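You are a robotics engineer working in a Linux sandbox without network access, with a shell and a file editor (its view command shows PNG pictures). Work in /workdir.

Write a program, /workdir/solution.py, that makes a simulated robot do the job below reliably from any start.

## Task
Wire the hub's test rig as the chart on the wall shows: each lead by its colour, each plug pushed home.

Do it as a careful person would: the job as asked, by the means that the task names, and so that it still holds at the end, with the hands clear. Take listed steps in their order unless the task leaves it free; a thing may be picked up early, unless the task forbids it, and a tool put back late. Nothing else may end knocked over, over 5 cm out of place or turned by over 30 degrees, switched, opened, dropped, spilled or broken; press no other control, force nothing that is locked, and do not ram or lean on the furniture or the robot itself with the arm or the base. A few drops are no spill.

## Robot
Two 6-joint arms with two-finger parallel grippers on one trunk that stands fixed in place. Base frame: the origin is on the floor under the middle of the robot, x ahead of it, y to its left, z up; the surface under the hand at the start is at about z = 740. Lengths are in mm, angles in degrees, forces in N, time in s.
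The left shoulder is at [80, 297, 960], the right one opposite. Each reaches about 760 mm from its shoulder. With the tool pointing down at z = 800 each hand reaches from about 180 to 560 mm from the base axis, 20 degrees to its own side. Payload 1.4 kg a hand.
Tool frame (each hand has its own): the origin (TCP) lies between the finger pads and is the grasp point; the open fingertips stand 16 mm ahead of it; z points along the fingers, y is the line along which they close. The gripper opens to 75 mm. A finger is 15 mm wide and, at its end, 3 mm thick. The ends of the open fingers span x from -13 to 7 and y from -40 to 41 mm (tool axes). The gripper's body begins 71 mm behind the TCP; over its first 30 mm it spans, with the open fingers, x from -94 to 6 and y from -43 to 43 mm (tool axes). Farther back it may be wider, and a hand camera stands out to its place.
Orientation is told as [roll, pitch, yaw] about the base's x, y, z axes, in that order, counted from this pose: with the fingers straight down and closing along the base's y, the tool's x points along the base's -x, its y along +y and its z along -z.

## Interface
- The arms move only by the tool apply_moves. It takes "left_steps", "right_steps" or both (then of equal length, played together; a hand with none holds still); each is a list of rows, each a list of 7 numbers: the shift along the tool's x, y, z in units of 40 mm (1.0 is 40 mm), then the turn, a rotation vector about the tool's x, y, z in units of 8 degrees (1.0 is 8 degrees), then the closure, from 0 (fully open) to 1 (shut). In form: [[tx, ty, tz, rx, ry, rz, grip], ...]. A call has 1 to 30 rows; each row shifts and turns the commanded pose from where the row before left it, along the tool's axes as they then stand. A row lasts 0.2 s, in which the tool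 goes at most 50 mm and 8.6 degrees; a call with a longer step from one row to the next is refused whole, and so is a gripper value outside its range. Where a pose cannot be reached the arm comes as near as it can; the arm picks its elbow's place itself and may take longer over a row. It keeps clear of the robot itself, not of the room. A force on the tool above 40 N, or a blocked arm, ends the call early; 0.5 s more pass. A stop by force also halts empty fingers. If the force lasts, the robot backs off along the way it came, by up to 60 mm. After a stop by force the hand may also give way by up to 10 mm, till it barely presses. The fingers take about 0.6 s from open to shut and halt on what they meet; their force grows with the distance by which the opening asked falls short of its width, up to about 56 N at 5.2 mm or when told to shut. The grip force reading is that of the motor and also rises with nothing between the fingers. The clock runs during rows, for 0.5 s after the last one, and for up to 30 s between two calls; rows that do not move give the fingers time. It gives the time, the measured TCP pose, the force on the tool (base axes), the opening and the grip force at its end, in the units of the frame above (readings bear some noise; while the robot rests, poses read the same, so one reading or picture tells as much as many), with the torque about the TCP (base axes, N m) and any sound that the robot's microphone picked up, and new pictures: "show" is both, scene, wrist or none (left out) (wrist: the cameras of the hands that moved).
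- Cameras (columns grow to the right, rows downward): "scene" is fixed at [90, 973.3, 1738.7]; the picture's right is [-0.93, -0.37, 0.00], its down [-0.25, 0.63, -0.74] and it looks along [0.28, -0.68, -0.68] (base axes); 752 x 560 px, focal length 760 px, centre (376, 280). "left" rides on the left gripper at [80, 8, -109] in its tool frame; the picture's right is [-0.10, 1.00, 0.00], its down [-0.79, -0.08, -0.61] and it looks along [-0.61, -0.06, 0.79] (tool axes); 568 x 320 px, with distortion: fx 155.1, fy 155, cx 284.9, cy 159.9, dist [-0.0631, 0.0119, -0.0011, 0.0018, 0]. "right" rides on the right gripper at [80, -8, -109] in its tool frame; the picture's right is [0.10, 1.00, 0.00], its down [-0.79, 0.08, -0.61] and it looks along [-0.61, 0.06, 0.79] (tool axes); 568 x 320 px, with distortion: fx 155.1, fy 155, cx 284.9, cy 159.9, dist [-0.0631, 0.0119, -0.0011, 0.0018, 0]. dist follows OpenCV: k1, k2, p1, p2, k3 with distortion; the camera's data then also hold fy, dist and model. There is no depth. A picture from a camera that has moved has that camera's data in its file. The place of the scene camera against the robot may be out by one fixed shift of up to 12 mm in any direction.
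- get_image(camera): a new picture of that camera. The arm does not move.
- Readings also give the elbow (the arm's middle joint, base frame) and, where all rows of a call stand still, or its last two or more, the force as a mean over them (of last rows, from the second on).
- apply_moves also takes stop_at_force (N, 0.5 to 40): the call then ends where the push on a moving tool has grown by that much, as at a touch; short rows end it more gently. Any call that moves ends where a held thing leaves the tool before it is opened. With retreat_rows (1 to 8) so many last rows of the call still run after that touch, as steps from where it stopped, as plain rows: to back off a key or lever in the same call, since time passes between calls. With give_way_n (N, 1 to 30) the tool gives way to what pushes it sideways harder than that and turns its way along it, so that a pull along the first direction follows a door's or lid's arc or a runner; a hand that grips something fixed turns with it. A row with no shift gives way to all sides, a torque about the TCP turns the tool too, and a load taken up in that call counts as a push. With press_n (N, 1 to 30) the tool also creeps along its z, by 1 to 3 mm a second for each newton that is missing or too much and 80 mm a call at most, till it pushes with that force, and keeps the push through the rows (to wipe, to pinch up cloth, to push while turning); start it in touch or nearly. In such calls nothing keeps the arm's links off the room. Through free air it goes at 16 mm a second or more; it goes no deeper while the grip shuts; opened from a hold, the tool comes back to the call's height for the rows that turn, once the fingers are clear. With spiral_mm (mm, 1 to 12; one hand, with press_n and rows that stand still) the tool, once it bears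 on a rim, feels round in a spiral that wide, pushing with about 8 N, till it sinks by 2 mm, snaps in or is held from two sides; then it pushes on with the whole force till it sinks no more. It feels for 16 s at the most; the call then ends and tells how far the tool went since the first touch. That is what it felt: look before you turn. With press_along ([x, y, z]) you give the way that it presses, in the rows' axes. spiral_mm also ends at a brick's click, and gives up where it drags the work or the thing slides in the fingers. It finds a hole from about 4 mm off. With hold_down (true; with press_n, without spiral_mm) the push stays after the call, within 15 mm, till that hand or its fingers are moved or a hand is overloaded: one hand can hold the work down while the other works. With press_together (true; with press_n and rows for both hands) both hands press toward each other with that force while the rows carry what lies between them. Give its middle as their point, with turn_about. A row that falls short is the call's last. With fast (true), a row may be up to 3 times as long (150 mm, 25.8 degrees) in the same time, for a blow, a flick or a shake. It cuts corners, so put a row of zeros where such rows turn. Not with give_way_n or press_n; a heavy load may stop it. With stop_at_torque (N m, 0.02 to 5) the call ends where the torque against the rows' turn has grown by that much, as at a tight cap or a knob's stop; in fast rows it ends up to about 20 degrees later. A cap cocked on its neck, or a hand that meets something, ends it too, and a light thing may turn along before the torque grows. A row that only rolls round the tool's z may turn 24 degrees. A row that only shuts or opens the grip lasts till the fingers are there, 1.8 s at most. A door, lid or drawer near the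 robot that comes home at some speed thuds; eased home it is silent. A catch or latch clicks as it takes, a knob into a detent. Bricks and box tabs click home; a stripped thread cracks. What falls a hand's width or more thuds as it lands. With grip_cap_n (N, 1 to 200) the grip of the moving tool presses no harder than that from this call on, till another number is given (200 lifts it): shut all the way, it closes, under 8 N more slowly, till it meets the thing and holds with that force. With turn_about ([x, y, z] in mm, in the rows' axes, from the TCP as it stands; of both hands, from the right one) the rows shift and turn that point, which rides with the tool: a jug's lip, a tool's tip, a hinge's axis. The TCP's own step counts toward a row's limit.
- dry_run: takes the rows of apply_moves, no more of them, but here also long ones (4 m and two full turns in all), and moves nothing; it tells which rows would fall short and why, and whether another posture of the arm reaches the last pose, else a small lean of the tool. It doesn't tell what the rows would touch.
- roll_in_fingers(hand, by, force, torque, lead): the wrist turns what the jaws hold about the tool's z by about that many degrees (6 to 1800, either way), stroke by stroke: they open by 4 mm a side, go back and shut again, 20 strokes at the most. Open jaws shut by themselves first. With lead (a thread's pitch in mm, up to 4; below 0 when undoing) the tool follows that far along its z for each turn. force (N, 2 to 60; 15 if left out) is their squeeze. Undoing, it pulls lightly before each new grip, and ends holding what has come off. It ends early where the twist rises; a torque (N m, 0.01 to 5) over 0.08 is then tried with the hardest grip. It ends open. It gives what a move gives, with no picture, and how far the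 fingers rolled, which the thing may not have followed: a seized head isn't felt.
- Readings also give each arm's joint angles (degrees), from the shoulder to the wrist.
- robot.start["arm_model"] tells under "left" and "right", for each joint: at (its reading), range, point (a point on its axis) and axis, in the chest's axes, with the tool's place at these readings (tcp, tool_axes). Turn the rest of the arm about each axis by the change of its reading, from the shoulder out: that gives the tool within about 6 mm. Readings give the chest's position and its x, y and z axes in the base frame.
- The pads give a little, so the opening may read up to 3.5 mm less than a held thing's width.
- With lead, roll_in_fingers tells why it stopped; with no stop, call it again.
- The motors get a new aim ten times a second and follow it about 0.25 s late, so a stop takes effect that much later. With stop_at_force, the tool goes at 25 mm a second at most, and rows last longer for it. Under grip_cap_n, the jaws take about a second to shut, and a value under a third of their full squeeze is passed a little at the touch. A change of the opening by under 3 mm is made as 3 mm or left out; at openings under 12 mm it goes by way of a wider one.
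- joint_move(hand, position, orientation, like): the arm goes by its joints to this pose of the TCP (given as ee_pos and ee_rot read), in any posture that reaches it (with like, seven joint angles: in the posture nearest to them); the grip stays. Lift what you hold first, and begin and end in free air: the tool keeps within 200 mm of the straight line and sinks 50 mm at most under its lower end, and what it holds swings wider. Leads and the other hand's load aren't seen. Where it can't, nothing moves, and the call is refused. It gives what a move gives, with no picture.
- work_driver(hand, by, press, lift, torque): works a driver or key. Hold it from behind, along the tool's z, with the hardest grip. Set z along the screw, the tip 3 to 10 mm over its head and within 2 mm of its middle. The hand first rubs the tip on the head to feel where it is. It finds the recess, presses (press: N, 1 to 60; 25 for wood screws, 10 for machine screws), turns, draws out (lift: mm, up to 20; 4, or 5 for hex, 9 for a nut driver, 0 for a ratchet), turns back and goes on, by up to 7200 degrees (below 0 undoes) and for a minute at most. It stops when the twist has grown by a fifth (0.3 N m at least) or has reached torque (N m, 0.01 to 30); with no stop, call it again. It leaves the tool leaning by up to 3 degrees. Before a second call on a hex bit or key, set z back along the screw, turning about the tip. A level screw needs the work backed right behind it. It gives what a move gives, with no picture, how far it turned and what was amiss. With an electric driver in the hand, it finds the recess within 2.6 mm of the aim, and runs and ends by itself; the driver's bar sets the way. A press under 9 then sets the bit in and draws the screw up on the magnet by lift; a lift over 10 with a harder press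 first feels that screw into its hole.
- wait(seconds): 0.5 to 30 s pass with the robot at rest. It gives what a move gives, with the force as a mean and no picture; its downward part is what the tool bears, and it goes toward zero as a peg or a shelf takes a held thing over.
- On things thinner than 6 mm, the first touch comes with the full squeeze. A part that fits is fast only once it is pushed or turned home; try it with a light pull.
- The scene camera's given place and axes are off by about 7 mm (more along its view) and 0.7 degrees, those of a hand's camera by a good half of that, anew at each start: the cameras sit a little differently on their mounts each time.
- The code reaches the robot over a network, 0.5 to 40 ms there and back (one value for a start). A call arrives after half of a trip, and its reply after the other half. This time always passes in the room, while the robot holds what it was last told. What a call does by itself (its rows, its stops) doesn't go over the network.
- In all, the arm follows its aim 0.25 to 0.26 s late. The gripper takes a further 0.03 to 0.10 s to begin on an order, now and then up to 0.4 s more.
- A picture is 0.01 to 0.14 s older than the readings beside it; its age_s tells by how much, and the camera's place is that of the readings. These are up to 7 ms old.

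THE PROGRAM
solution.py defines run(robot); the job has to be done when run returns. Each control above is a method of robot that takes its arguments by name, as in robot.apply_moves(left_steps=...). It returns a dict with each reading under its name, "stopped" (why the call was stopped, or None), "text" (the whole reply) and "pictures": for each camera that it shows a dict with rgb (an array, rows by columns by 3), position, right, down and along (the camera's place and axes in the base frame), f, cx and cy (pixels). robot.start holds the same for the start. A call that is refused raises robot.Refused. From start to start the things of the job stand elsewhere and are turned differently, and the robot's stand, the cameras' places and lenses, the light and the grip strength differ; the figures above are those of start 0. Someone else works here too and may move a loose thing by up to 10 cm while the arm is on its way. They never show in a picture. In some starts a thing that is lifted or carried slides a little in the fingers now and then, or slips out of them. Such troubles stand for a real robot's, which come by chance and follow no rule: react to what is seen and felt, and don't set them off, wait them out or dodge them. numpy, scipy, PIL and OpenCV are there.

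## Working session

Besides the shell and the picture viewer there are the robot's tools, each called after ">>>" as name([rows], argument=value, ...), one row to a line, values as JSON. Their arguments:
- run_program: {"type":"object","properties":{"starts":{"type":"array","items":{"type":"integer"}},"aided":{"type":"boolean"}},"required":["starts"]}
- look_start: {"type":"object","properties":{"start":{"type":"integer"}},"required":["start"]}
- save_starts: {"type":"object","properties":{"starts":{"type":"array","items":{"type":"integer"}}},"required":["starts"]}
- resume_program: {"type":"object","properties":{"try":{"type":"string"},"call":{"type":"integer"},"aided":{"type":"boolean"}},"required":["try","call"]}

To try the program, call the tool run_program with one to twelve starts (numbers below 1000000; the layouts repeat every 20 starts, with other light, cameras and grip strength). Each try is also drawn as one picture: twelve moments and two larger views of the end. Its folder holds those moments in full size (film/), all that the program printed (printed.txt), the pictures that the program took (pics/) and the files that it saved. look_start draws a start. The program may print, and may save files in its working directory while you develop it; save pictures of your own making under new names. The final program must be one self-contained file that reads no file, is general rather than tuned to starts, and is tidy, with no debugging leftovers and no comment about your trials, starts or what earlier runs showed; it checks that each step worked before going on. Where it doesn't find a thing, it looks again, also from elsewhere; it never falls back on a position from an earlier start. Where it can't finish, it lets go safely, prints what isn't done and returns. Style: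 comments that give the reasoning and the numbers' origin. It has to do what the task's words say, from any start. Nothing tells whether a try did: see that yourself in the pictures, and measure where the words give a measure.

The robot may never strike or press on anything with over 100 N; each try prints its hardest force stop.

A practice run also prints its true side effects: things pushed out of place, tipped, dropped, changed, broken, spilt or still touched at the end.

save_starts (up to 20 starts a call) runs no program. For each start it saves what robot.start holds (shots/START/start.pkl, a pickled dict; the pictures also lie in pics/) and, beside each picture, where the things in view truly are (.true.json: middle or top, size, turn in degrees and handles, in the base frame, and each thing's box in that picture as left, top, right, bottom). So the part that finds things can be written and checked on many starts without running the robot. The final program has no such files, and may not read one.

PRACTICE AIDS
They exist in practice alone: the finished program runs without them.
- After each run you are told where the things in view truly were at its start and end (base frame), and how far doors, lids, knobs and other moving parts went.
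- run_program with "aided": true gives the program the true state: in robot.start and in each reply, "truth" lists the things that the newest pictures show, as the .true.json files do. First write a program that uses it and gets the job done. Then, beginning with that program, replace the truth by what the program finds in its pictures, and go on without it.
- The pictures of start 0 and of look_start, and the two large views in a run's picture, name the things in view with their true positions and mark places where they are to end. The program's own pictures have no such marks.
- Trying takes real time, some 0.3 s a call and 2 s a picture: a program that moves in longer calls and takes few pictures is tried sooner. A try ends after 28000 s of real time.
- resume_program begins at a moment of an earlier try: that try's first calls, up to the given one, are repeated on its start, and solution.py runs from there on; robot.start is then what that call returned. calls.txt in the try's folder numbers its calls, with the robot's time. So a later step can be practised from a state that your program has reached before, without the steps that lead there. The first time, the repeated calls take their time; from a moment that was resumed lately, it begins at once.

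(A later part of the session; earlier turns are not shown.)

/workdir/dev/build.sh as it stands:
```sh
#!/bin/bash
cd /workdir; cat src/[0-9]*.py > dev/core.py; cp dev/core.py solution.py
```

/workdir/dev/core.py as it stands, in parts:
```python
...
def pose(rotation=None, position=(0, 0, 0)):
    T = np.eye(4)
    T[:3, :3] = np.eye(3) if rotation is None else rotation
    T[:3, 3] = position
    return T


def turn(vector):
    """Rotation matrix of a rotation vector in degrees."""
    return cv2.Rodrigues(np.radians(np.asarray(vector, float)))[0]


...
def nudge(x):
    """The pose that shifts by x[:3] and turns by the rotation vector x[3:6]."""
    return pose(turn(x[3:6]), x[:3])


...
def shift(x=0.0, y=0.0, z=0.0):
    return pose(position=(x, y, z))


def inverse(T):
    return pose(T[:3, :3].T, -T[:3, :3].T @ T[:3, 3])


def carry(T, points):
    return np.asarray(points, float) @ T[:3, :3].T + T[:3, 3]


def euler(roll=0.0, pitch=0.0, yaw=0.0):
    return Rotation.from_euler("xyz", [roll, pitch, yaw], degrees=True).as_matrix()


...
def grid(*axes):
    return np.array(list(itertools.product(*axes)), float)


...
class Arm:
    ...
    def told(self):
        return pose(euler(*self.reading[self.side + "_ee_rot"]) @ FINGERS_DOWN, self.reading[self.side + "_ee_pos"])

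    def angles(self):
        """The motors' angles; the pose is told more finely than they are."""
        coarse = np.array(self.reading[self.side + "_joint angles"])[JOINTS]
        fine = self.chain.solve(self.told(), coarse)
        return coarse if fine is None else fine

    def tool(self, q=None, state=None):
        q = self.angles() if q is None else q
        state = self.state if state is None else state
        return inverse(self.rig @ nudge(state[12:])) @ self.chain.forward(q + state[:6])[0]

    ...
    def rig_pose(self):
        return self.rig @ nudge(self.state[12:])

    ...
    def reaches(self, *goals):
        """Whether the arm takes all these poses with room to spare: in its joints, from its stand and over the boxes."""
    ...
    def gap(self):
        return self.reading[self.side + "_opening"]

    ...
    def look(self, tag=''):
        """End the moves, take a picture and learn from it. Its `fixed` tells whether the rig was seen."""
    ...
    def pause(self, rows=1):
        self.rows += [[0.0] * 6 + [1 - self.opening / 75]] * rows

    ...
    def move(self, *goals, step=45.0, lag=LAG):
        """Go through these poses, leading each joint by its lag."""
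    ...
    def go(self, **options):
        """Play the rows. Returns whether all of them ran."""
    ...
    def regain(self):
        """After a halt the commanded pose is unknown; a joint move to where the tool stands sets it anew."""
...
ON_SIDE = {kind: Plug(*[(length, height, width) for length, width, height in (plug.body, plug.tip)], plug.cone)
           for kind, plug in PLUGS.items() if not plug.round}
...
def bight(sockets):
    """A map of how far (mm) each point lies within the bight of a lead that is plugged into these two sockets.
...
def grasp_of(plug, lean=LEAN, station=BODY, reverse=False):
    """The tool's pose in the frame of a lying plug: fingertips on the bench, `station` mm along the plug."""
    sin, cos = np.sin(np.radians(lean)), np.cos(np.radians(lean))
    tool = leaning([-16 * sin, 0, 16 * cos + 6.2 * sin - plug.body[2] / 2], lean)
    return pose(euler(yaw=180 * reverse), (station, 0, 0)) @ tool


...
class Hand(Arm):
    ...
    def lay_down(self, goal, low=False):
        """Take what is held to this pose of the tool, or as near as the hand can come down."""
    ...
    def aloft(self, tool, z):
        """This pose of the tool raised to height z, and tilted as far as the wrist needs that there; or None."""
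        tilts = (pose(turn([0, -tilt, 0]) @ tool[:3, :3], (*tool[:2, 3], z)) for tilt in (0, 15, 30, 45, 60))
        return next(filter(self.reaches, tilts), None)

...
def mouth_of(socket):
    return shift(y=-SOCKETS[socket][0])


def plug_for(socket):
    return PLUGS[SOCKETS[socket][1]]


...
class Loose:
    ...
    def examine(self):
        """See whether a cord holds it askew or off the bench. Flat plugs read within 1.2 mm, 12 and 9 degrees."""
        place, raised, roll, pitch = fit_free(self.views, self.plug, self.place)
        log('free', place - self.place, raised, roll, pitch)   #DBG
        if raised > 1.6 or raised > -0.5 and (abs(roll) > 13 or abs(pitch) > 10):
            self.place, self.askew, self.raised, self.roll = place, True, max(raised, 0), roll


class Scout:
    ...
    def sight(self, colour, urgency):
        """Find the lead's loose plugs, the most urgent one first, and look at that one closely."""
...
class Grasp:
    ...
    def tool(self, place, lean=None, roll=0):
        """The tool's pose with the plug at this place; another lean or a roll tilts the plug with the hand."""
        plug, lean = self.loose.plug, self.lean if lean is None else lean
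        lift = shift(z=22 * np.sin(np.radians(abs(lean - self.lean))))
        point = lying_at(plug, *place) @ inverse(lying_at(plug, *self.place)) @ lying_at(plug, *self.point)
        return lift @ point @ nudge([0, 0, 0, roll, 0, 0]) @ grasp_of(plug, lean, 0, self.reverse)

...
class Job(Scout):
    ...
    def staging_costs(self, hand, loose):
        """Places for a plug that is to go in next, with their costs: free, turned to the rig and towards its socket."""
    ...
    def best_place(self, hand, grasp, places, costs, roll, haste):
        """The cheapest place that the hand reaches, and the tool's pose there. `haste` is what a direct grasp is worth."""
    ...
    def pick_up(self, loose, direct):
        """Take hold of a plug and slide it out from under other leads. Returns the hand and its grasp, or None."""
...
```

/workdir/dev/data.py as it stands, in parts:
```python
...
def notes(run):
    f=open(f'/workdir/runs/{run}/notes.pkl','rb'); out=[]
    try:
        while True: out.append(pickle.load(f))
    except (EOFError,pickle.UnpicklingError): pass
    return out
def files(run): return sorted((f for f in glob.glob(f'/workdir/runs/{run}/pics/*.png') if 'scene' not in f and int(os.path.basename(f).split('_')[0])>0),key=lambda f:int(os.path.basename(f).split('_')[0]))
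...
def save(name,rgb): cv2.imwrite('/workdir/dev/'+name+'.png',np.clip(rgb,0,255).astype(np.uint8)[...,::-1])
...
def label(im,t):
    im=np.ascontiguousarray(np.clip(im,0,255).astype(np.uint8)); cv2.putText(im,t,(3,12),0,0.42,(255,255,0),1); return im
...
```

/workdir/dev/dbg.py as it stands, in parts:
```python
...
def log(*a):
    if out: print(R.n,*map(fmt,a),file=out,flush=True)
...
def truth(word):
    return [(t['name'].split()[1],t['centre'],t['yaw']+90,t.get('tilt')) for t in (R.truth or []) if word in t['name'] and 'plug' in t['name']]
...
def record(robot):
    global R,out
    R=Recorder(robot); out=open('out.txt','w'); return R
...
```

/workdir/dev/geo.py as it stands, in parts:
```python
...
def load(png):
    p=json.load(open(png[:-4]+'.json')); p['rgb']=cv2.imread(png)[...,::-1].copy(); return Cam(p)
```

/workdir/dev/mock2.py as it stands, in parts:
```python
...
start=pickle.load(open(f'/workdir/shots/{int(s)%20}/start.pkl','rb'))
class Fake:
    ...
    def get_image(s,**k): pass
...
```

```bash
cd /workdir/dev && cat > res_base.py <<'E'


import pickle
CHART={"red": ("hub 1", "tester C"), "green": ("hub 2", "tester A"),"purple": ("hub 4", "tester B"), "blue": ("hub 3", "tester D"),"orange": ("network LAN", "computer LAN"), "grey": ("computer USB", "hub HOST"),"white": ("supply 5 V", "hub 5 V"), "black": ("computer 12 V", "supply 12 V")}
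def restore(robot, batch, start, call, seated, expected, active='right'):
    now = robot.start
    robot = record(robot)
    robot.start = pickle.load(open('/workdir/shots/%d/start.pkl' % start, 'rb'))
    J = Job(robot)
    f = open('/workdir/runs/%s_start%d/notes.pkl' % (batch, start), 'rb'); N = []
    while not N or N[-1]['n'] < call: N.append(pickle.load(f))
    if 'time' not in now or 'left_ee_pos' not in now: now = robot.wait(seconds=0.5)
    for h in (J.left, J.right):
        k = [k for k in N if k['side'] == h.side][-1]
        h.state = k['state'].copy(); h.rig = k['rig'] @ inverse(nudge(k['state'][12:]))
        h.doubt = np.diag(np.r_[[0.3] * 6, [0.3] * 3, [0.1] * 3, [1] * 3, [0.1] * 3] ** 2)
        h.reading = now; h.last_look = h.bound_for = h.angles(); h.command = h.told(); h.opening = 10
    J.active = getattr(J, active)
    J.active.regain()
    J.chart = CHART; J.bights = {c: bight(s) for c, s in CHART.items()}
    J.seated = set(seated)
    J.expected = {c: [] for c in CHART}; J.expected.update({c: [np.array(p, float) for p in ps] for c, ps in expected.items()})
    return J
E
cat > res_twist.py <<'E'

def twist(J, hand, grasp, way):
    colour = grasp.loose.colour
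    (mate,) = J.seated.intersection(J.chart[colour])
    y0 = mouth_of(mate)[1, 3]
    hand.move(shift(z=30) @ hand.tool(hand.bound_for), step=30)
    for k, (x, y, z, roll, pitch, yaw) in enumerate(way + way[-2::-1]):
        goal = pose(euler(roll, pitch, yaw), (x, y0 + y, z)) @ inverse(grasp.held)
        ok = hand.reaches(goal)
        if ok: hand.move(goal, step=30)
        if k == len(way) - 1: hand.pause(5)
        hand.look('taut')
        if k in (len(way) - 1, 2 * len(way) - 2): J.robot.get_image(camera='scene')
        log('taut', ok, (hand.command - hand.told())[:3, 3], hand.gap(), truth(colour))

def run(robot):
    J = restore(robot, '031', 71, 347, {"hub 1", "tester C", "hub 2"}, {'green': [(-94, -590, -20)]})
    for way, roll in PLAN:
        plugs = J.sight('green', lambda l: 0)
        J.robot.get_image(camera='scene')
        taken = J.pick_up(plugs[0], True)
        if not taken: continue
        hand, grasp = taken
        if plugs[0].plug is plug_for('tester A'):
            log('FLAT'); break
        twist(J, hand, grasp, way)
        place, goal = J.best_place(hand, grasp, *J.staging_costs(hand, plugs[0]), roll, 0.7)
        hand.lay_down(goal)
        J.expected['green'] = [place]; J.tried = []
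    else:
        J.sight('green', lambda l: 0)[0].examine()
    log('END')
UP = [(-130, -220, 60, 20, 0, 0), (-130, -220, 170, 20, 0, 0), (-130, -140, 250, 20, 0, 0)]
PLAN = [(UP, 55), (UP + [(-130, 0, 290, 20, 0, 0)], 55), (UP + [(-130, 0, 290, 20, 0, 0), (-130, 0, 290, 0, 0, 80)], 55)]
E
bash build.sh; cat core.py res_base.py res_twist.py > ../solution.py; cat mock2.py | head -40
```

```text
# mock.py batch start seed : runs the job's logic against recorded pictures and an ideal arm, to catch errors
from data import *
import time, dbg, copy, random
class RR: n=0; truth=None
dbg.R=RR; dbg.out=open('/tmp/mock.txt','w')
batch,s=sys.argv[1:3]; run=f'{batch}_start{s}'; random.seed(int(sys.argv[3]))
start=pickle.load(open(f'/workdir/shots/{int(s)%20}/start.pkl','rb'))
class Fake:
    Refused=RuntimeError
    def __init__(s): s.start=start
    def get_image(s,**k): pass
V=views(run,['scan'],0,36); clock=[0]
def go(self,**o):
    for r in self.rows: assert np.linalg.norm(r[:3])*40<=50 and np.linalg.norm(r[3:6])*8<=8.6 and 0<=r[6]<=1,r
    clock[0]+=0.2*len(self.rows)+0.5*bool(self.rows); self.rows=[]; RR.n+=1
    q=self.commanded(); T=self.chain.forward(q)[0]; r=dict(self.reading); sd=self.side
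    r[sd+'_ee_pos']=T[:3,3].tolist(); r[sd+'_ee_rot']=C.Rotation.from_matrix(T[:3,:3]@C.FINGERS_DOWN).as_euler('xyz',degrees=True).tolist()
    j=np.zeros(7); j[C.JOINTS]=q; r[sd+'_joint angles']=j.tolist(); r[sd+'_opening']=max(self.opening,self.width); r['time']=clock[0]
    self.reading=r; self.bound_for=q
    if random.random()<0.3: self.heard+='snap'
    return True
def look(self,tag=''):
    self.go(); v=copy.copy(min(V,key=lambda v:np.linalg.norm(v.tool[:3,3]-self.tool()[:3,3])+(80 if v.tool[0,3]<-120 else 0)))
    if tag not in('hover','search','inspect'): v.tool=self.tool(); v.T=v.tool@self.mount()
    return v
take=C.Hand.take
def take2(self,goal,opening,*a,**k):
    self.width=0; v=take(self,goal,opening,*a,**k)
    w=opening-(9 if len(a)>2 or len(a)==1 else 12); self.width=(w-0.9 if w>5 else 1)+(3 if random.random()<0.2 else 0); self.go(); return v
C.Hand.go=go; C.Hand.look=look; C.Hand.take=take2; C.Hand.width=0
pi=C.Hand.plug_in
def plug_in(self,plug,held,mouth):
    pi(self,plug,held,mouth); return self.push_home(plug,held,mouth) and random.random()<0.9
C.Hand.plug_in=plug_in
J=C.Job(Fake())
for h in (J.left,J.right):
    k=[v for v in V if v.side==h.side][-1]; h.state=k.state.copy(); h.rig=k.rig@C.inverse(C.nudge(k.state[12:]))
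B=C.Bench().add(V)
def survey():
    J.chart={"red": ("hub 1", "tester C"), "green": ("hub 2", "tester A"),"purple": ("hub 4", "tester B"), "blue": ("hub 3", "tester D"),"orange": ("network LAN", "computer LAN"), "grey": ("computer USB", "hub HOST"),"white": ("supply 5 V", "hub 5 V"), "black": ("computer 12 V", "supply 12 V")}
```

>>> resume_program(try="031_start71", call=347, aided=true)

```text
start 71: the program ran to its end; ended at 444 s after 42 calls; force stops 0; side effects: rig green lead is still touched; picture: runs/033_start71/film.png
truly, at the start (base frame, mm): black test lead middle [293.0, 185.0, 744.0]; black round plug middle [360.0, 253.0, 745.0], turned 141.0 degrees; black round plug middle [367.0, 235.0, 746.0], turned 117.0 degrees; orange test lead middle [271.0, 156.0, 743.0]; orange network plug middle [357.0, 184.0, 746.0], turned -89.0 degrees; orange network plug middle [373.0, 156.0, 746.0], turned -84.0 degrees; grey test lead middle [297.0, 80.0, 742.0]; grey wide plug middle [404.0, 106.0, 744.0], turned -87.0 degrees; grey narrow plug middle [405.0, 66.0, 743.0], turned -87.0 degrees; white test lead middle [322.0, 9.0, 742.0]; white round plug middle [418.0, 9.0, 745.0], turned -102.0 degrees; white round plug middle [409.0, -30.0, 745.0], turned -102.0 degrees; green test lead middle [250.0, -135.0, 743.0]; green wide plug middle [344.0, -77.0, 744.0], turned -69.0 degrees; green narrow plug middle [357.0, -114.0, 743.0], turned -69.0 degrees; red test lead middle [261.0, -150.0, 744.0]
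truly, at the end (base frame, mm): black test lead middle [293.0, 185.0, 744.0]; black round plug middle [360.0, 253.0, 745.0], turned 141.0 degrees; black round plug middle [367.0, 235.0, 746.0], turned 117.0 degrees; orange test lead middle [271.0, 156.0, 743.0]; orange network plug middle [357.0, 184.0, 746.0], turned -89.0 degrees; orange network plug middle [373.0, 156.0, 746.0], turned -84.0 degrees; grey test lead middle [297.0, 80.0, 742.0]; grey wide plug middle [404.0, 106.0, 744.0], turned -87.0 degrees; grey narrow plug middle [405.0, 66.0, 743.0], turned -87.0 degrees; white test lead middle [322.0, 9.0, 742.0]; white round plug middle [418.0, 9.0, 745.0], turned -102.0 degrees; white round plug middle [409.0, -30.0, 745.0], turned -102.0 degrees; green test lead middle [359.0, -149.0, 768.0]; green wide plug middle [477.0, -107.0, 788.0], turned 95.0 degrees; green narrow plug middle [414.0, -213.0, 747.0], turned 101.0 degrees; red test lead middle [393.0, -197.0, 765.0]
```

```bash
cd /workdir; ls runs | tail -3; cut -c1-220 runs/033_start71/out.txt; cat runs/033_start71/printed.txt | tail -20; ls runs/033_start71/pics
```

```text
031_start79
031_start97
033_start71
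5 spots green ((0.96 [ -92. -590.  -21.]) (0.82 [-156. -398. -182.]))
5 SIGHT tester A (([ -94.1  -590.96  -21.02] 8.84 5)) truth ((wide (477.00 -107.00 788.00) 186.00 91) (narrow (384.00 -299.00 747.00) 161.00 90))
6 free [0.99 1.55 1.61] -0.30 17.85 -1.14
6 GRASP right (-13.20 40.00 False) 0.14 askew
8 over [-2.04  0.48 -1.07] [ 0.2   1.23  0.12 -0.21  0.43  0.26]
10 down [-0.09  0.52 -0.07] [-3.26  1.16 -1.65] [-4.6 -0.5 11.3]
11 light 6.50
14 shut True 5.70 0.89
16 taut True [ 4.03 -1.93  7.22] 5.70 ((wide (477.00 -107.00 788.00) 186.00 91) (narrow (343.00 -326.00 845.00) 180.00 90))
18 taut True [0.47 2.01 8.19] 5.70 ((wide (477.00 -107.00 788.00) 186.00 91) (narrow (345.00 -327.00 955.00) 180.00 90))
21 taut True [-1.85 -0.63  3.53] 5.70 ((wide (477.00 -107.00 788.00) 186.00 91) (narrow (345.00 -245.00 1039.00) 178.00 91))
23 taut True [ 2.02  1.46 -3.14] 5.70 ((wide (477.00 -107.00 788.00) 186.00 91) (narrow (345.00 -327.00 956.00) 180.00 90))
26 taut True [-0.74  2.35 -5.17] 5.70 ((wide (477.00 -107.00 788.00) 186.00 91) (narrow (345.00 -327.00 846.00) 179.00 90))
33 spots green ((0.98 [ -59. -498.    8.]))
33 SIGHT tester A (([ -61.11 -497.58   10.08] 8.15 10)) truth ((wide (477.00 -107.00 788.00) 185.00 91) (narrow (414.00 -214.00 747.00) 190.00 90))
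34 free [-1.05 -0.46 -0.53] 1.16 -13.10 1.20
36 GRASP right (-128 10 False) 1.53 askew
38 over [ 0.48 -1.25  1.55] [-0.25  0.68  0.31 -0.5  -0.44  0.09]
40 down [ 0.36 -0.05 -0.12] [-1.47 -1.1   0.45] [-1.   0.   5.8]
42 shut True 1.90 -1.42
42 FLAT
42 END
387_right.json
387_right.png
390_right.json
390_right.png
392_right.json
392_right.png
393_scene.json
393_scene.png
395_right.json
395_right.png
397_right.json
397_right.png
401_right.json
401_right.png
403_right.json
403_right.png
405_right.json
405_right.png
407_right.json
407_right.png
408_scene.json
408_scene.png
410_right.json
410_right.png
412_right.json
412_right.png
413_scene.json
413_scene.png
415_right.json
415_right.png
418_right.json
418_right.png
420_right.json
420_right.png
421_scene.json
421_scene.png
423_right.json
423_right.png
425_right.json
425_right.png
427_right.json
427_right.png
429_right.json
429_right.png
```

```bash
cd /workdir && cat > dev/sc.py <<'E'
import sys,glob,cv2,numpy as np
run=sys.argv[1]; fs=sorted(glob.glob(f'/workdir/runs/{run}/pics/*_scene.png'))
x0,y0,x1,y1=map(int,sys.argv[2:6]); sc=float(sys.argv[6]); cols=int(sys.argv[7])
ims=[cv2.resize(cv2.imread(f)[y0:y1,x0:x1],None,fx=sc,fy=sc,interpolation=cv2.INTER_CUBIC) for f in fs]
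while len(ims)%cols: ims.append(0*ims[0])
cv2.imwrite('/workdir/dev/a.png',np.vstack([np.hstack(ims[i:i+cols]) for i in range(0,len(ims),cols)]))
E
python dev/sc.py 033_start71 220 60 560 340 1.8 2; python - <<'E'
import cv2,numpy as np
a=cv2.imread('/workdir/dev/a.png')
b=[cv2.imread(f'/workdir/runs/033_start71/pics/{n}_right.png')[::-1,::-1] for n in (390,392,418,420)]
b=np.vstack([np.hstack(b[:2]),np.hstack(b[2:])]); cv2.imwrite('/workdir/dev/b.png',cv2.resize(b,None,fx=1.2,fy=1.2))
E
```

```text
(no output)
```

View /workdir/dev/a.png

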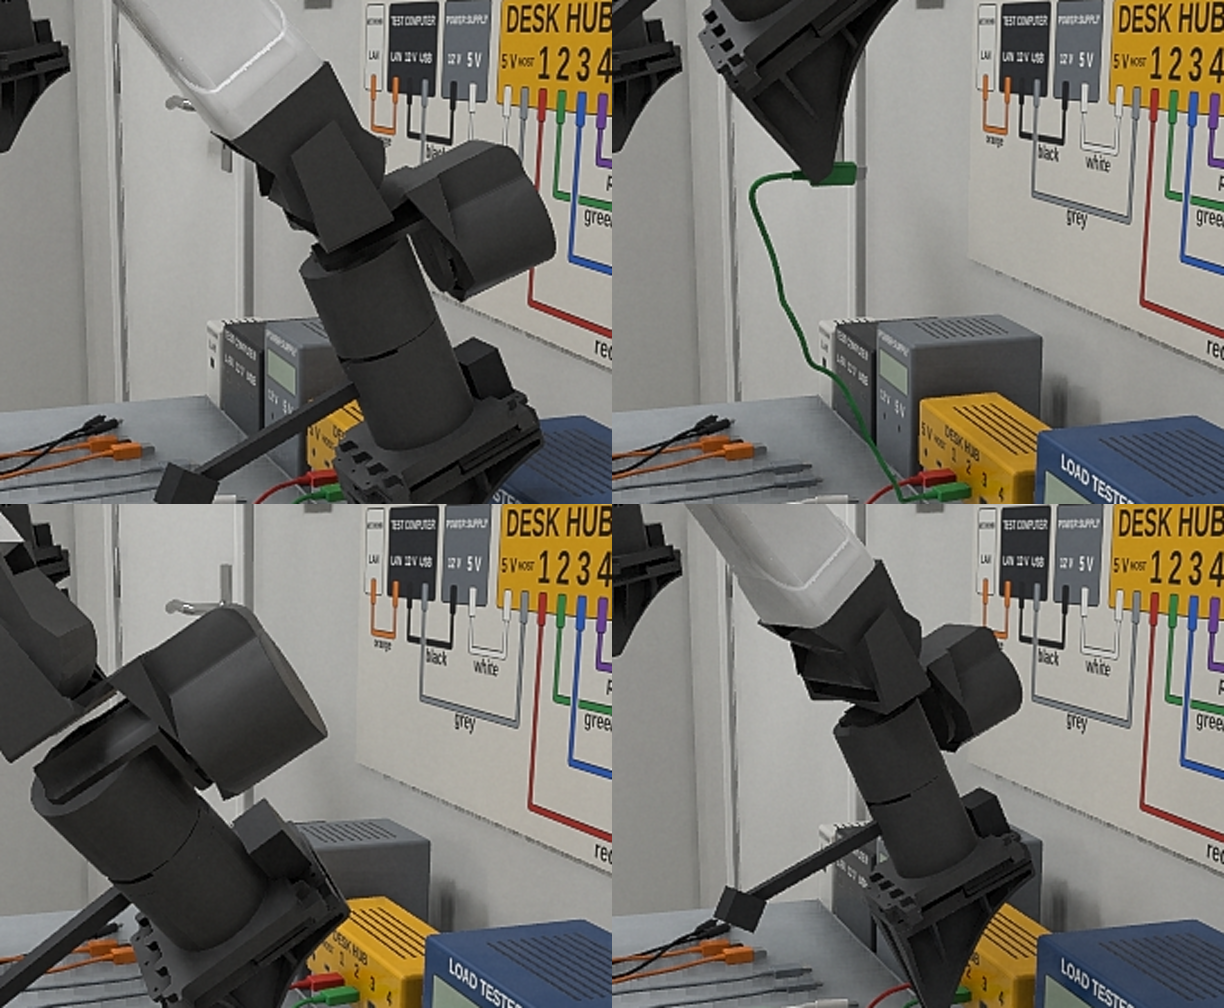

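View /workdir/dev/b.png

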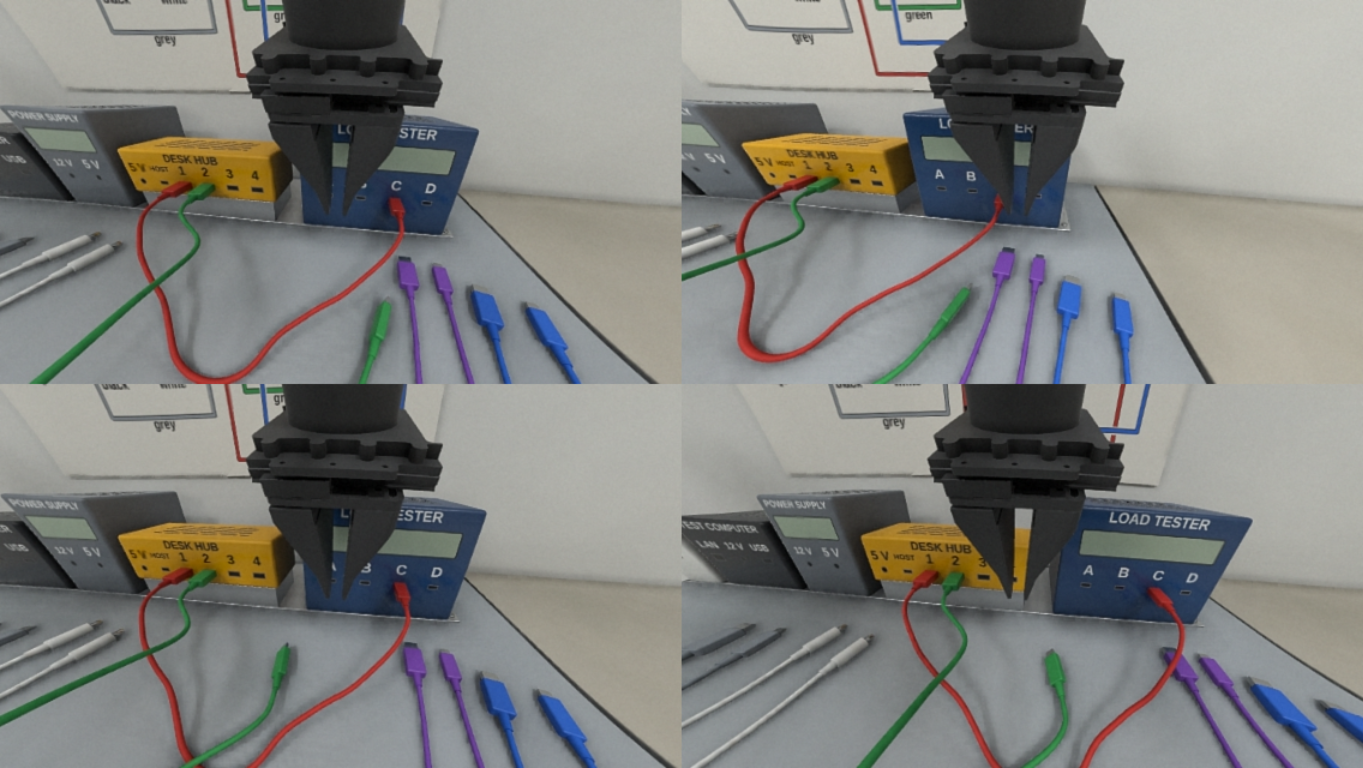

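```bash
cd /workdir/dev && cat > res_twist.py <<'E'

def run(robot):
    J = restore(robot, '031', 71, 347, {"hub 1", "tester C", "hub 2"}, {'green': [(-94, -590, -20)]})
    for want, roll in PLAN:
        plugs = J.sight('green', lambda l: 0)
        if truth('green')[1][1][2] < 745:
            log('FLAT'); break
        J.on_top = [plugs[0].place]; J.tried = []
        taken = J.pick_up(plugs[0], True)
        if not taken: continue
        hand, grasp = taken
        places = np.array(want) + grid((0, -15, 15), (0, 10, -10), [0])
        place, goal = J.best_place(hand, grasp, places, np.arange(9) * 0.01, roll, 0.7)
        log('ASIDE', place, roll)
        hand.lay_down(goal)
        J.expected['green'] = [place]
    else:
        J.sight('green', lambda l: 0)[0].examine()
    log('END')
PLAN = [((-85, -335, 0), 55), ((-85, -290, -20), 55)]
E
cat core.py res_base.py res_twist.py > ../solution.py
```

```text
(no output)
```

>>> resume_program(try="031_start71", call=347, aided=true)

```text
start 71: the program ran to its end; ended at 444 s after 32 calls; force stops 0; side effects: none; picture: runs/034_start71/film.png
truly, at the start (base frame, mm): black test lead middle [293.0, 185.0, 744.0]; black round plug middle [360.0, 253.0, 745.0], turned 141.0 degrees; black round plug middle [367.0, 235.0, 746.0], turned 117.0 degrees; orange test lead middle [271.0, 156.0, 743.0]; orange network plug middle [357.0, 184.0, 746.0], turned -89.0 degrees; orange network plug middle [373.0, 156.0, 746.0], turned -84.0 degrees; grey test lead middle [297.0, 80.0, 742.0]; grey wide plug middle [404.0, 106.0, 744.0], turned -87.0 degrees; grey narrow plug middle [405.0, 66.0, 743.0], turned -87.0 degrees; white test lead middle [322.0, 9.0, 742.0]; white round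 plug middle [418.0, 9.0, 745.0], turned -102.0 degrees; white round plug middle [409.0, -30.0, 745.0], turned -102.0 degrees; green test lead middle [250.0, -135.0, 743.0]; green wide plug middle [344.0, -77.0, 744.0], turned -69.0 degrees; green narrow plug middle [357.0, -114.0, 743.0], turned -69.0 degrees; red test lead middle [261.0, -150.0, 744.0]
truly, at the end (base frame, mm): black test lead middle [293.0, 185.0, 744.0]; black round plug middle [360.0, 253.0, 745.0], turned 141.0 degrees; black round plug middle [367.0, 235.0, 746.0], turned 117.0 degrees; orange test lead middle [271.0, 156.0, 743.0]; orange network plug middle [357.0, 184.0, 746.0], turned -89.0 degrees; orange network plug middle [373.0, 156.0, 746.0], turned -84.0 degrees; grey test lead middle [297.0, 80.0, 742.0]; grey wide plug middle [404.0, 106.0, 744.0], turned -87.0 degrees; grey narrow plug middle [405.0, 66.0, 743.0], turned -87.0 degrees; white test lead middle [322.0, 9.0, 742.0]; white round plug middle [418.0, 9.0, 745.0], turned -102.0 degrees; white round plug middle [409.0, -30.0, 745.0], turned -102.0 degrees; green test lead middle [363.0, -40.0, 762.0]; green wide plug middle [477.0, -104.0, 787.0], turned 87.0 degrees; green narrow plug middle [390.0, -59.0, 750.0], turned -178.0 degrees; red test lead middle [395.0, -198.0, 763.0]
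```

```bash
cd /workdir; cat > dev/lastrun.sh <<'E'
#!/bin/bash
cd /workdir; r=$(ls -t runs | head -1); echo $r; grep -v -E '^[0-9]+ (over|down|spots|light|miss|pull|short) ' runs/$r/out.txt | cut -c1-${1:-200}; tail -5 runs/$r/printed.txt
E
bash dev/lastrun.sh
```

```text
034_start71
5 SIGHT tester A (([ -94.14 -590.98  -21.03] 9.01 5)) truth ((wide (477.00 -107.00 788.00) 186.00 91) (narrow (384.00 -299.00 747.00) 161.00 90))
5 free [0.99 1.64 1.66] -0.04 17.97 -1.24
5 GRASP right (-13.20 40.00 False) 0.07 askew
13 shut True 5.70 -0.42
13 ASIDE [ -85. -335.    0.] 55
20 SIGHT tester A (([ -99.27 -345.69  -26.43] 11.73 5)) truth ((wide (477.00 -104.00 787.00) 177.00 93) (narrow (390.00 -54.00 751.00) -68.00 71))
20 free [ 0.77  4.42 13.21] 5.14 41.32 12.71
20 GRASP right (-13.20 40.00 False) 0.54 askew
28 shut True 4.20 -0.33
32 SIGHT tester A (([ -86.34 -347.45   -4.37] 10.27 5)) truth ((wide (477.00 -104.00 787.00) 177.00 93) (narrow (390.00 -59.00 750.00) -88.00 73))
32 free [-1.15  0.42 -1.74] 3.14 -0.06 19.35
32 END
```

```bash
cd /workdir && cat > dev/wp.py <<'E'
import sys; sys.path.insert(0,'/workdir/dev')
from data import *
run=sorted(glob.glob('/workdir/runs/*'),key=os.path.getmtime)[-1].split('/')[-1] if sys.argv[1]=='-' else sys.argv[1]
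N=notes(run); Fs=files(run)[-len(N):]; tags=sys.argv[2].split(',')
ims=[label(cv2.resize(cv2.imread(f)[::-1,::-1,::-1],None,fx=float(sys.argv[3]),fy=float(sys.argv[3])),'%d %s'%(k['n'],k['tag'])) for k,f in zip(N,Fs) if k['tag'] in tags]
save('a',grid(ims[int(sys.argv[5]) if len(sys.argv)>5 else 0:],int(sys.argv[4])))
E
python dev/wp.py - hover,lay 1.1 2 2
```

```text
(no output)
```

View /workdir/dev/a.png

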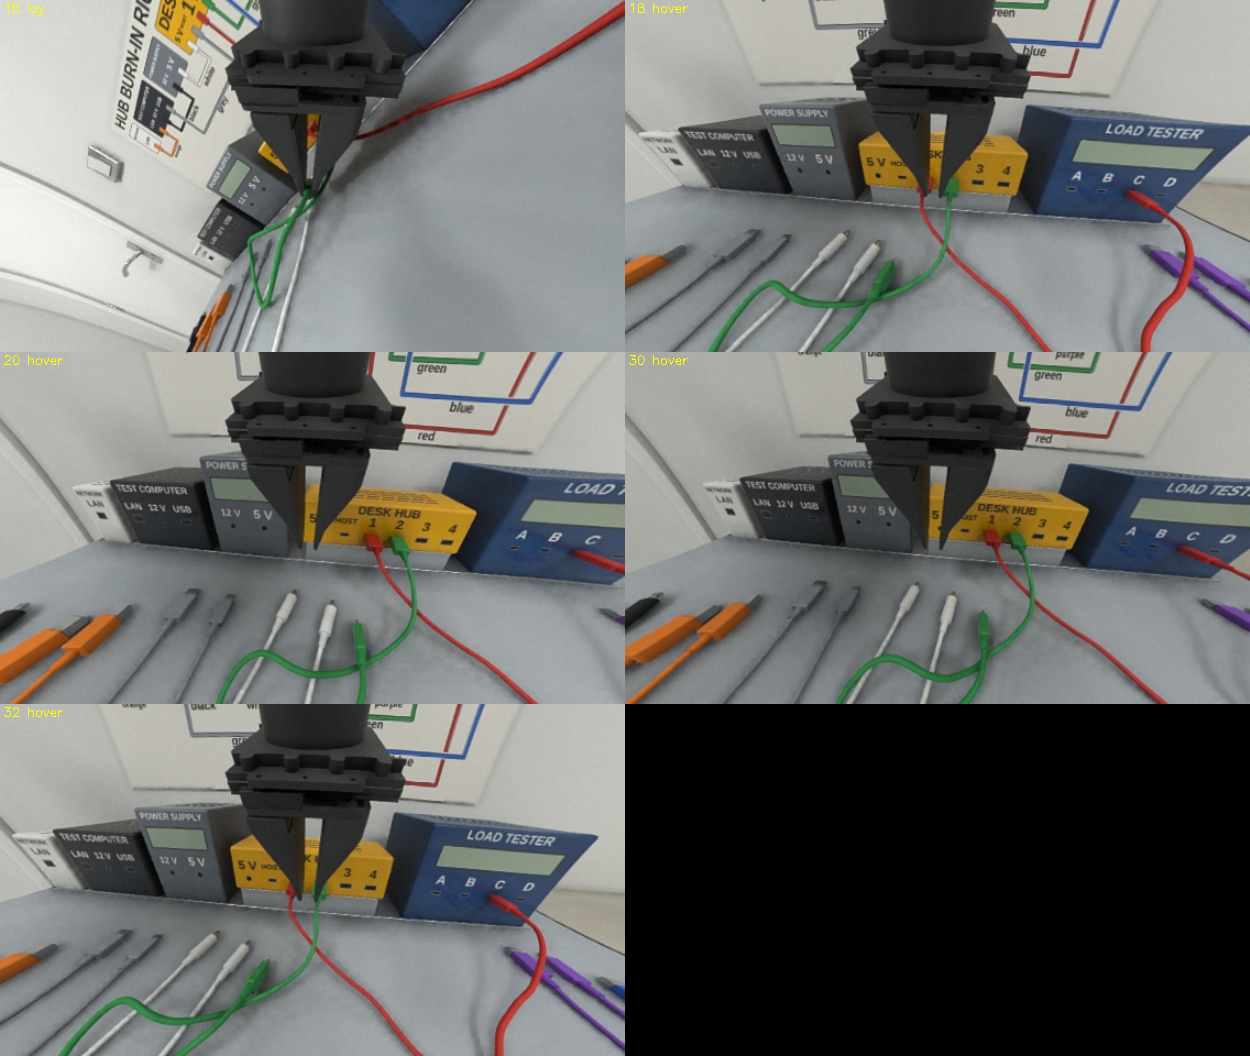

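```bash
cd /workdir/dev && cat > res_twist.py <<'E'

def twist(J, hand, grasp, way):
    colour = grasp.loose.colour
    (mate,) = J.seated.intersection(J.chart[colour])
    y0 = mouth_of(mate)[1, 3]
    hand.move(shift(z=30) @ hand.tool(hand.bound_for), step=30)
    for k, (x, y, z, roll, pitch, yaw) in enumerate(way + way[-2::-1]):
        goal = pose(euler(roll, pitch, yaw), (x, y0 + y, z)) @ inverse(grasp.held)
        ok = hand.reaches(goal)
        if ok: hand.move(goal, step=30)
        if k == len(way) - 1: hand.pause(5)
        hand.go()
        if k in (3, len(way) - 1): J.robot.get_image(camera='scene')
        log('taut', ok, (hand.command - hand.told())[:3, 3], hand.gap(), truth(colour))

def run(robot):
    J = restore(robot, '031', 71, 347, {"hub 1", "tester C", "hub 2"}, {'green': [(-94, -590, -20)]})
    for way, roll in PLAN:
        plugs = J.sight('green', lambda l: 0)
        if truth('green')[1][1][2] < 745:
            log('FLAT'); break
        J.on_top = [plugs[0].place]; J.tried = []
        taken = J.pick_up(plugs[0], True)
        if not taken: continue
        hand, grasp = taken
        twist(J, hand, grasp, way)
        place, goal = J.best_place(hand, grasp, *J.staging_costs(hand, plugs[0]), roll, 0.7)
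        log('ASIDE', place, roll)
        hand.lay_down(goal)
        J.expected['green'] = [place]
    else:
        J.sight('green', lambda l: 0)[0].examine()
    log('END')
def arc(r, *angles): return [(-90, -r * np.cos(np.radians(a)), r * np.sin(np.radians(a)), 0, 0, 0) for a in angles]
OVER = arc(250, 10) + arc(310, 30, 60, 90) + [(-90, 160, 290, 0, 0, 30), (-90, 280, 190, 20, 0, 60), (-90, 340, 90, 40, 0, 80)]
PLAN = [(OVER, 55)]
E
cat core.py res_base.py res_twist.py > ../solution.py
```

```text
(no output)
```

>>> resume_program(try="031_start71", call=347, aided=true)

```text
start 71: the program ran to its end; ended at 447 s after 35 calls; force stops 0; side effects: none; picture: runs/035_start71/film.png
truly, at the start (base frame, mm): black test lead middle [293.0, 185.0, 744.0]; black round plug middle [360.0, 253.0, 745.0], turned 141.0 degrees; black round plug middle [367.0, 235.0, 746.0], turned 117.0 degrees; orange test lead middle [271.0, 156.0, 743.0]; orange network plug middle [357.0, 184.0, 746.0], turned -89.0 degrees; orange network plug middle [373.0, 156.0, 746.0], turned -84.0 degrees; grey test lead middle [297.0, 80.0, 742.0]; grey wide plug middle [404.0, 106.0, 744.0], turned -87.0 degrees; grey narrow plug middle [405.0, 66.0, 743.0], turned -87.0 degrees; white test lead middle [322.0, 9.0, 742.0]; white round plug middle [418.0, 9.0, 745.0], turned -102.0 degrees; white round plug middle [409.0, -30.0, 745.0], turned -102.0 degrees; green test lead middle [250.0, -135.0, 743.0]; green wide plug middle [344.0, -77.0, 744.0], turned -69.0 degrees; green narrow plug middle [357.0, -114.0, 743.0], turned -69.0 degrees; red test lead middle [261.0, -150.0, 744.0]
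truly, at the end (base frame, mm): black test lead middle [293.0, 185.0, 744.0]; black round plug middle [360.0, 253.0, 745.0], turned 141.0 degrees; black round plug middle [367.0, 235.0, 746.0], turned 117.0 degrees; orange test lead middle [271.0, 156.0, 743.0]; orange network plug middle [357.0, 184.0, 746.0], turned -89.0 degrees; orange network plug middle [373.0, 156.0, 746.0], turned -84.0 degrees; grey test lead middle [297.0, 80.0, 742.0]; grey wide plug middle [404.0, 106.0, 744.0], turned -87.0 degrees; grey narrow plug middle [405.0, 66.0, 743.0], turned -87.0 degrees; white test lead middle [322.0, 9.0, 742.0]; white round plug middle [418.0, 9.0, 745.0], turned -102.0 degrees; white round plug middle [409.0, -30.0, 745.0], turned -102.0 degrees; green test lead middle [360.0, -143.0, 778.0]; green wide plug middle [477.0, -106.0, 789.0], turned 94.0 degrees; green narrow plug middle [411.0, -214.0, 744.0], turned 108.0 degrees; red test lead middle [393.0, -196.0, 765.0]
```

```bash
cd /workdir; bash dev/lastrun.sh; python dev/wp.py - hover,lay 1.1 2 2; python dev/sc.py $(ls -t runs | head -1) 0 0 752 560 0.9 2; cp dev/a.png dev/b.png;  python dev/wp.py - hover,lay 1.1 2 2
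```

```text
035_start71
5 SIGHT tester A (([ -94.13 -590.71  -20.3 ] 8.98 5)) truth ((wide (477.00 -107.00 788.00) 186.00 91) (narrow (384.00 -299.00 747.00) 161.00 90))
5 free [0.76 1.46 0.96] 0.08 17.68 -1.44
5 GRASP right (-13.20 40.00 False) 0.07 askew
13 shut True 6.10 1.08
14 taut True [ 1.44 -0.58  6.37] 6.10 ((wide (477.00 -107.00 788.00) 186.00 91) (narrow (387.00 -353.00 829.00) 209.00 90))
15 taut True [ 0.47 -0.51  9.  ] 6.10 ((wide (477.00 -107.00 788.00) 186.00 91) (narrow (385.00 -375.00 939.00) 205.00 90))
16 taut True [ 0.74 -0.77  1.85] 6.10 ((wide (477.00 -107.00 788.00) 186.00 90) (narrow (382.00 -261.00 1061.00) 168.00 90))
18 taut True [2.07 2.06 0.54] 6.10 ((wide (477.00 -107.00 788.00) 185.00 90) (narrow (385.00 -107.00 1094.00) -61.00 89))
19 taut True [-0.43  8.62  0.89] 6.10 ((wide (477.00 -104.00 789.00) 178.00 88) (narrow (391.00 45.00 1073.00) -36.00 89))
20 taut True [ 1.79  2.39 -1.51] 6.10 ((wide (477.00 -104.00 789.00) 177.00 88) (narrow (396.00 163.00 971.00) 240.00 90))
22 taut False [ 1.49  2.59 -1.71] 6.10 ((wide (477.00 -104.00 789.00) 177.00 88) (narrow (396.00 163.00 971.00) 240.00 90))
23 taut True [-1.83  2.12  3.9 ] 6.10 ((wide (477.00 -104.00 789.00) 177.00 88) (narrow (394.00 161.00 970.00) 243.00 89))
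24 taut True [-1.65 -0.39 11.23] 5.70 ((wide (477.00 -104.00 789.00) 177.00 88) (narrow (386.00 44.00 1066.00) -41.00 88))
25 taut True [-0.71 -3.48  2.55] 5.70 ((wide (477.00 -104.00 789.00) 177.00 88) (narrow (384.00 -107.00 1096.00) -76.00 89))
26 taut True [ 0.12 -0.57  2.04] 5.70 ((wide (477.00 -105.00 789.00) 180.00 88) (narrow (386.00 -262.00 1057.00) -76.00 90))
27 taut True [ 0.87 -1.06 -3.63] 5.70 ((wide (477.00 -106.00 789.00) 184.00 88) (narrow (385.00 -375.00 942.00) 248.00 89))
28 taut True [-1.21  0.33 -4.09] 5.70 ((wide (477.00 -106.00 789.00) 184.00 88) (narrow (385.00 -353.00 830.00) 235.00 90))
28 ASIDE [ -65.   -509.    -19.34] 55
35 SIGHT tester A (([ -66.07 -495.39   19.17] 7.68 11)) truth ((wide (477.00 -106.00 789.00) 184.00 88) (narrow (411.00 -214.00 744.00) 198.00 90))
35 free [ 0.01 -0.21 -0.12] -0.16 -5.06 -1.92
35 END
```

```bash
cd /workdir/dev && cat > tw.py <<'E'
from data import *
import dbg
def twist(x,y,z,roll,pitch,yaw):
    R=C.euler(roll,pitch,yaw); hook=np.array([x,y,z])-50*R[:,0]
    d=hook-np.array([-52,0,0]); d/=np.linalg.norm(d); eps=np.degrees(np.arctan2(hook[2],-hook[1]))
    n0=C.euler(-eps)[:,2]
    ax=np.cross(R[:,0],d); ang=np.degrees(np.arctan2(np.linalg.norm(ax),R[:,0]@d))
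    n=C.turn(ax/np.linalg.norm(ax)*ang)@R[:,2]
    t=np.degrees(np.arctan2(np.cross(n0,n)@d,n0@n))
    return round(eps+(t+90)%360-90), round(np.linalg.norm(hook-[-52,0,0]))
for p in [(-130,-140,250,20,0,0),(-90,0,310,0,0,0),(-90,160,290,0,0,30),(-90,280,190,20,0,60),(-110,50,310,0,0,90),(-110,50,310,0,0,110),(-110,120,300,0,0,90)]: print(p,twist(*p))
class RR: n=0; truth=None
dbg.R=RR
for s in (71,79,68):
    start=pickle.load(open(f'/workdir/shots/{s}/start.pkl','rb'))
    class Fake: pass
    F=Fake(); F.start=start; J=C.Job(F); N=notes(f'031_start{s}')
    for h in (J.left,J.right):
        k=[v for v in N if v['side']==h.side][-1]; h.state=k['state'].copy(); h.rig=k['rig']@C.inverse(C.nudge(k['state'][12:]))
    print(s,J.left.rig_pose()[:3,3])
    for h,ms in ((J.left,((0,-1),(60,1),(132,-1),(332,1))),(J.right,((132,-1),(332,1),(362,-1),(452,-1),(533,1),(641,1)))):
        for m,side in ms:
            row=[]
            for lean in (40,25,10):
              for over in (0,70):
                G=C.grasp_of(C.ON_SIDE['narrow'],lean)
                ok=[a for a in range(0,150,10) if h.reaches(C.pose(C.euler(yaw=-side*a),(-110,-m-side*over,305))@C.shift(50)@G)]
                row.append((min(ok),max(ok)) if ok else None)
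            print(h.side,m,side,row)
E
python tw.py
```

```text
(-130, -140, 250, 20, 0, 0) (142, 314)
(-90, 0, 310, 0, 0, 0) (180, 322)
(-90, 160, 290, 0, 0, 30) (260, 330)
(-90, 280, 190, 20, 0, 60) (334, 310)
(-110, 50, 310, 0, 0, 90) (281, 315)
(-110, 50, 310, 0, 0, 110) (297, 313)
(-110, 120, 300, 0, 0, 90) (292, 313)
71 [474.87 282.86 781.85]
left 0 -1 [(0, 50), (0, 70), (0, 30), (0, 40), None, None]
left 60 1 [(0, 70), (0, 80), (0, 40), (0, 50), None, None]
left 132 -1 [(0, 30), (0, 40), (0, 0), (0, 10), None, None]
left 332 1 [(30, 70), None, None, None, None, None]
right 132 -1 [None, None, None, None, None, None]
right 332 1 [(0, 10), (0, 30), None, None, None, None]
right 362 -1 [(0, 90), (0, 90), None, None, None, None]
right 452 -1 [(0, 80), (0, 90), (0, 50), (20, 50), None, None]
right 533 1 [(0, 50), (0, 60), (0, 30), (0, 40), None, None]
right 641 1 [(0, 70), (0, 80), (0, 50), (0, 50), None, None]
79 [525.66 328.45 780.21]
left 0 -1 [(0, 60), (0, 70), (0, 20), (10, 20), None, None]
left 60 1 [(0, 60), (0, 70), (0, 20), (10, 20), None, None]
left 132 -1 [(0, 40), (0, 50), None, (0, 10), None, None]
left 332 1 [(20, 60), None, None, None, None, None]
right 132 -1 [None, None, None, None, None, None]
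right 332 1 [None, (0, 0), None, None, None, None]
right 362 -1 [(20, 50), None, None, None, None, None]
right 452 -1 [(0, 70), (0, 60), None, None, None, None]
right 533 1 [(0, 30), (0, 40), None, None, None, None]
right 641 1 [(0, 50), (0, 60), None, None, None, None]
68 [481.77 335.41 782.24]
left 0 -1 [(0, 60), (0, 70), (0, 30), (0, 40), None, None]
left 60 1 [(0, 60), (0, 70), (0, 30), (0, 40), None, None]
left 132 -1 [(0, 40), (0, 50), (0, 10), (0, 20), None, None]
left 332 1 [(0, 90), None, None, None, None, None]
right 132 -1 [None, None, None, None, None, None]
right 332 1 [(0, 0), (0, 10), None, None, None, None]
right 362 -1 [(0, 90), (30, 70), None, None, None, None]
right 452 -1 [(0, 80), (0, 90), (30, 30), None, None, None]
right 533 1 [(0, 40), (0, 50), (0, 10), (0, 20), None, None]
right 641 1 [(0, 60), (0, 70), (0, 30), (0, 40), None, None]
```

```bash
cd /workdir/dev && cat > tw.py <<'E'
from data import *
import dbg
def twist(P,side):
    R=P[:3,:3].copy(); hook=C.carry(P,[-50,0,0])
    if side>0: M=np.diag([1,-1,1.]); R=M@R@M; hook=M@hook
    d=hook-np.array([-52,0,0]); d/=np.linalg.norm(d); eps=np.degrees(np.arctan2(hook[2],-hook[1]))
    n0=C.euler(-eps)[:,2]
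    ax=np.cross(R[:,0],d); ang=np.degrees(np.arctan2(np.linalg.norm(ax),R[:,0]@d))
    n=C.turn(ax/np.linalg.norm(ax)*ang)@R[:,2]
    t=np.degrees(np.arctan2(np.cross(n0,n)@d,n0@n))
    return round(eps+(t+90)%360-90)
class RR: n=0; truth=None
dbg.R=RR
G=C.grasp_of(C.ON_SIDE['narrow'])
for s in (71,79,68,73,64):
    try: start=pickle.load(open(f'/workdir/shots/{s}/start.pkl','rb'))
    except: start=pickle.load(open(f'/workdir/shots/{s%20}/start.pkl','rb'))
    class Fake: pass
    F=Fake(); F.start=start; J=C.Job(F); N=notes(f'031_start{s}')
    for h in (J.left,J.right):
        k=[v for v in N if v['side']==h.side][-1]; h.state=k['state'].copy(); h.rig=k['rig']@C.inverse(C.nudge(k['state'][12:]))
    print(s,J.left.rig_pose()[:3,3])
    for h,ms in ((J.left,((0,-1),(60,1),(132,-1),(332,1))),(J.right,((132,-1),(332,1),(362,-1),(452,-1),(533,1),(641,1)))):
        for m,side in ms:
            row=[]; r=266 if m<100 else 310
            for a,yaw in ((25,0),(55,0),(90,10),(120,40),(145,65),(160,70)):
                P=C.pose(C.euler(yaw=-side*yaw),(-110,side*r*np.cos(np.radians(a)),r*np.sin(np.radians(a))))@C.shift(50)
                tool=C.shift(y=-m)@P@G
                got=h.aloft(tool,tool[2,3])
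                row.append('  - ' if got is None else '%3d%s'%(twist(C.shift(y=m)@got@C.inverse(G),side),' ' if np.allclose(got,tool) else '*'))
            print('%5s %3d %2d'%(h.side,m,side),*row)
E
python tw.py
```

```text
71 [474.87 282.86 781.85]
 left   0 -1  50  110  192  275  321  339 
 left  60  1  50  110  192  275  321  339 
 left 132 -1  50  110  192  275  320  338 
 left 332  1  50  110  189* 250* 263*   - 
right 132 -1  50  110  187*   -    -    - 
right 332  1  86* 124* 192  275  320  338 
right 362 -1  50  110  192  275  320  323*
right 452 -1  50  110  192  275  320  338 
right 533  1  50  110  192  275  320  338 
right 641  1  50  110  192  275  320  338 
79 [525.66 328.45 780.21]
 left   0 -1  50  110  192  275  321  339 
 left  60  1  50  110  192  275  321  339 
 left 132 -1  50  110  192  275  320  338 
 left 332  1  50  110  189* 250* 277* 279*
right 132 -1  50  118* 183*   -    -    - 
right 332  1   -  130* 189* 262* 320  338 
right 362 -1  50  110  189* 250* 277* 294*
right 452 -1  50  110  192  275  305* 323*
right 533  1  50  110  192  275  320  338 
right 641  1  50  110  192  275  320  338 
68 [481.77 335.41 782.24]
 left   0 -1  50  110  192  275  321  339 
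 left  60  1  50  110  192  275  321  339 
 left 132 -1  50  110  192  275  320  338 
 left 332  1  50  110  192  262* 291* 294*
right 132 -1  50  110  185*   -    -    - 
right 332  1   -  130* 189* 275  320  338 
right 362 -1  50  110  192  262* 291* 308*
right 452 -1  50  110  192  275  320  338 
right 533  1  50  110  192  275  320  338 
right 641  1  50  110  192  275  320  338 
73 [544.42 330.28 780.55]
 left   0 -1  50  110  192  275  321  339 
 left  60  1  50  110  192  275  321  339 
 left 132 -1  50  110  192  275  320  338 
 left 332  1  50  110  189* 250* 277* 279*
right 132 -1  50  110  185*   -    -    - 
right 332  1   -  130* 189* 275  320  338 
right 362 -1  50  110  192  262* 291* 294*
right 452 -1  50  110  192  275  305* 323*
right 533  1  50  110  192  275  320  338 
right 641  1  50  110  192  275  320  338 
64 [544.88 336.16 781.55]
 left   0 -1  50  110  192  275  321  339 
 left  60  1  50  110  192  275  321  339 
 left 132 -1  50  110  192  275  320  338 
 left 332  1  50  110  189* 250* 277* 279*
right 132 -1  50  110  185*   -    -    - 
right 332  1   -  130* 189* 275  320  338 
right 362 -1  50  110  192  262* 291* 294*
right 452 -1  50  110  192  275  320  338 
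right 533  1  50  110  192  275  320  338 
right 641  1  50  110  192  275  320  338 
```

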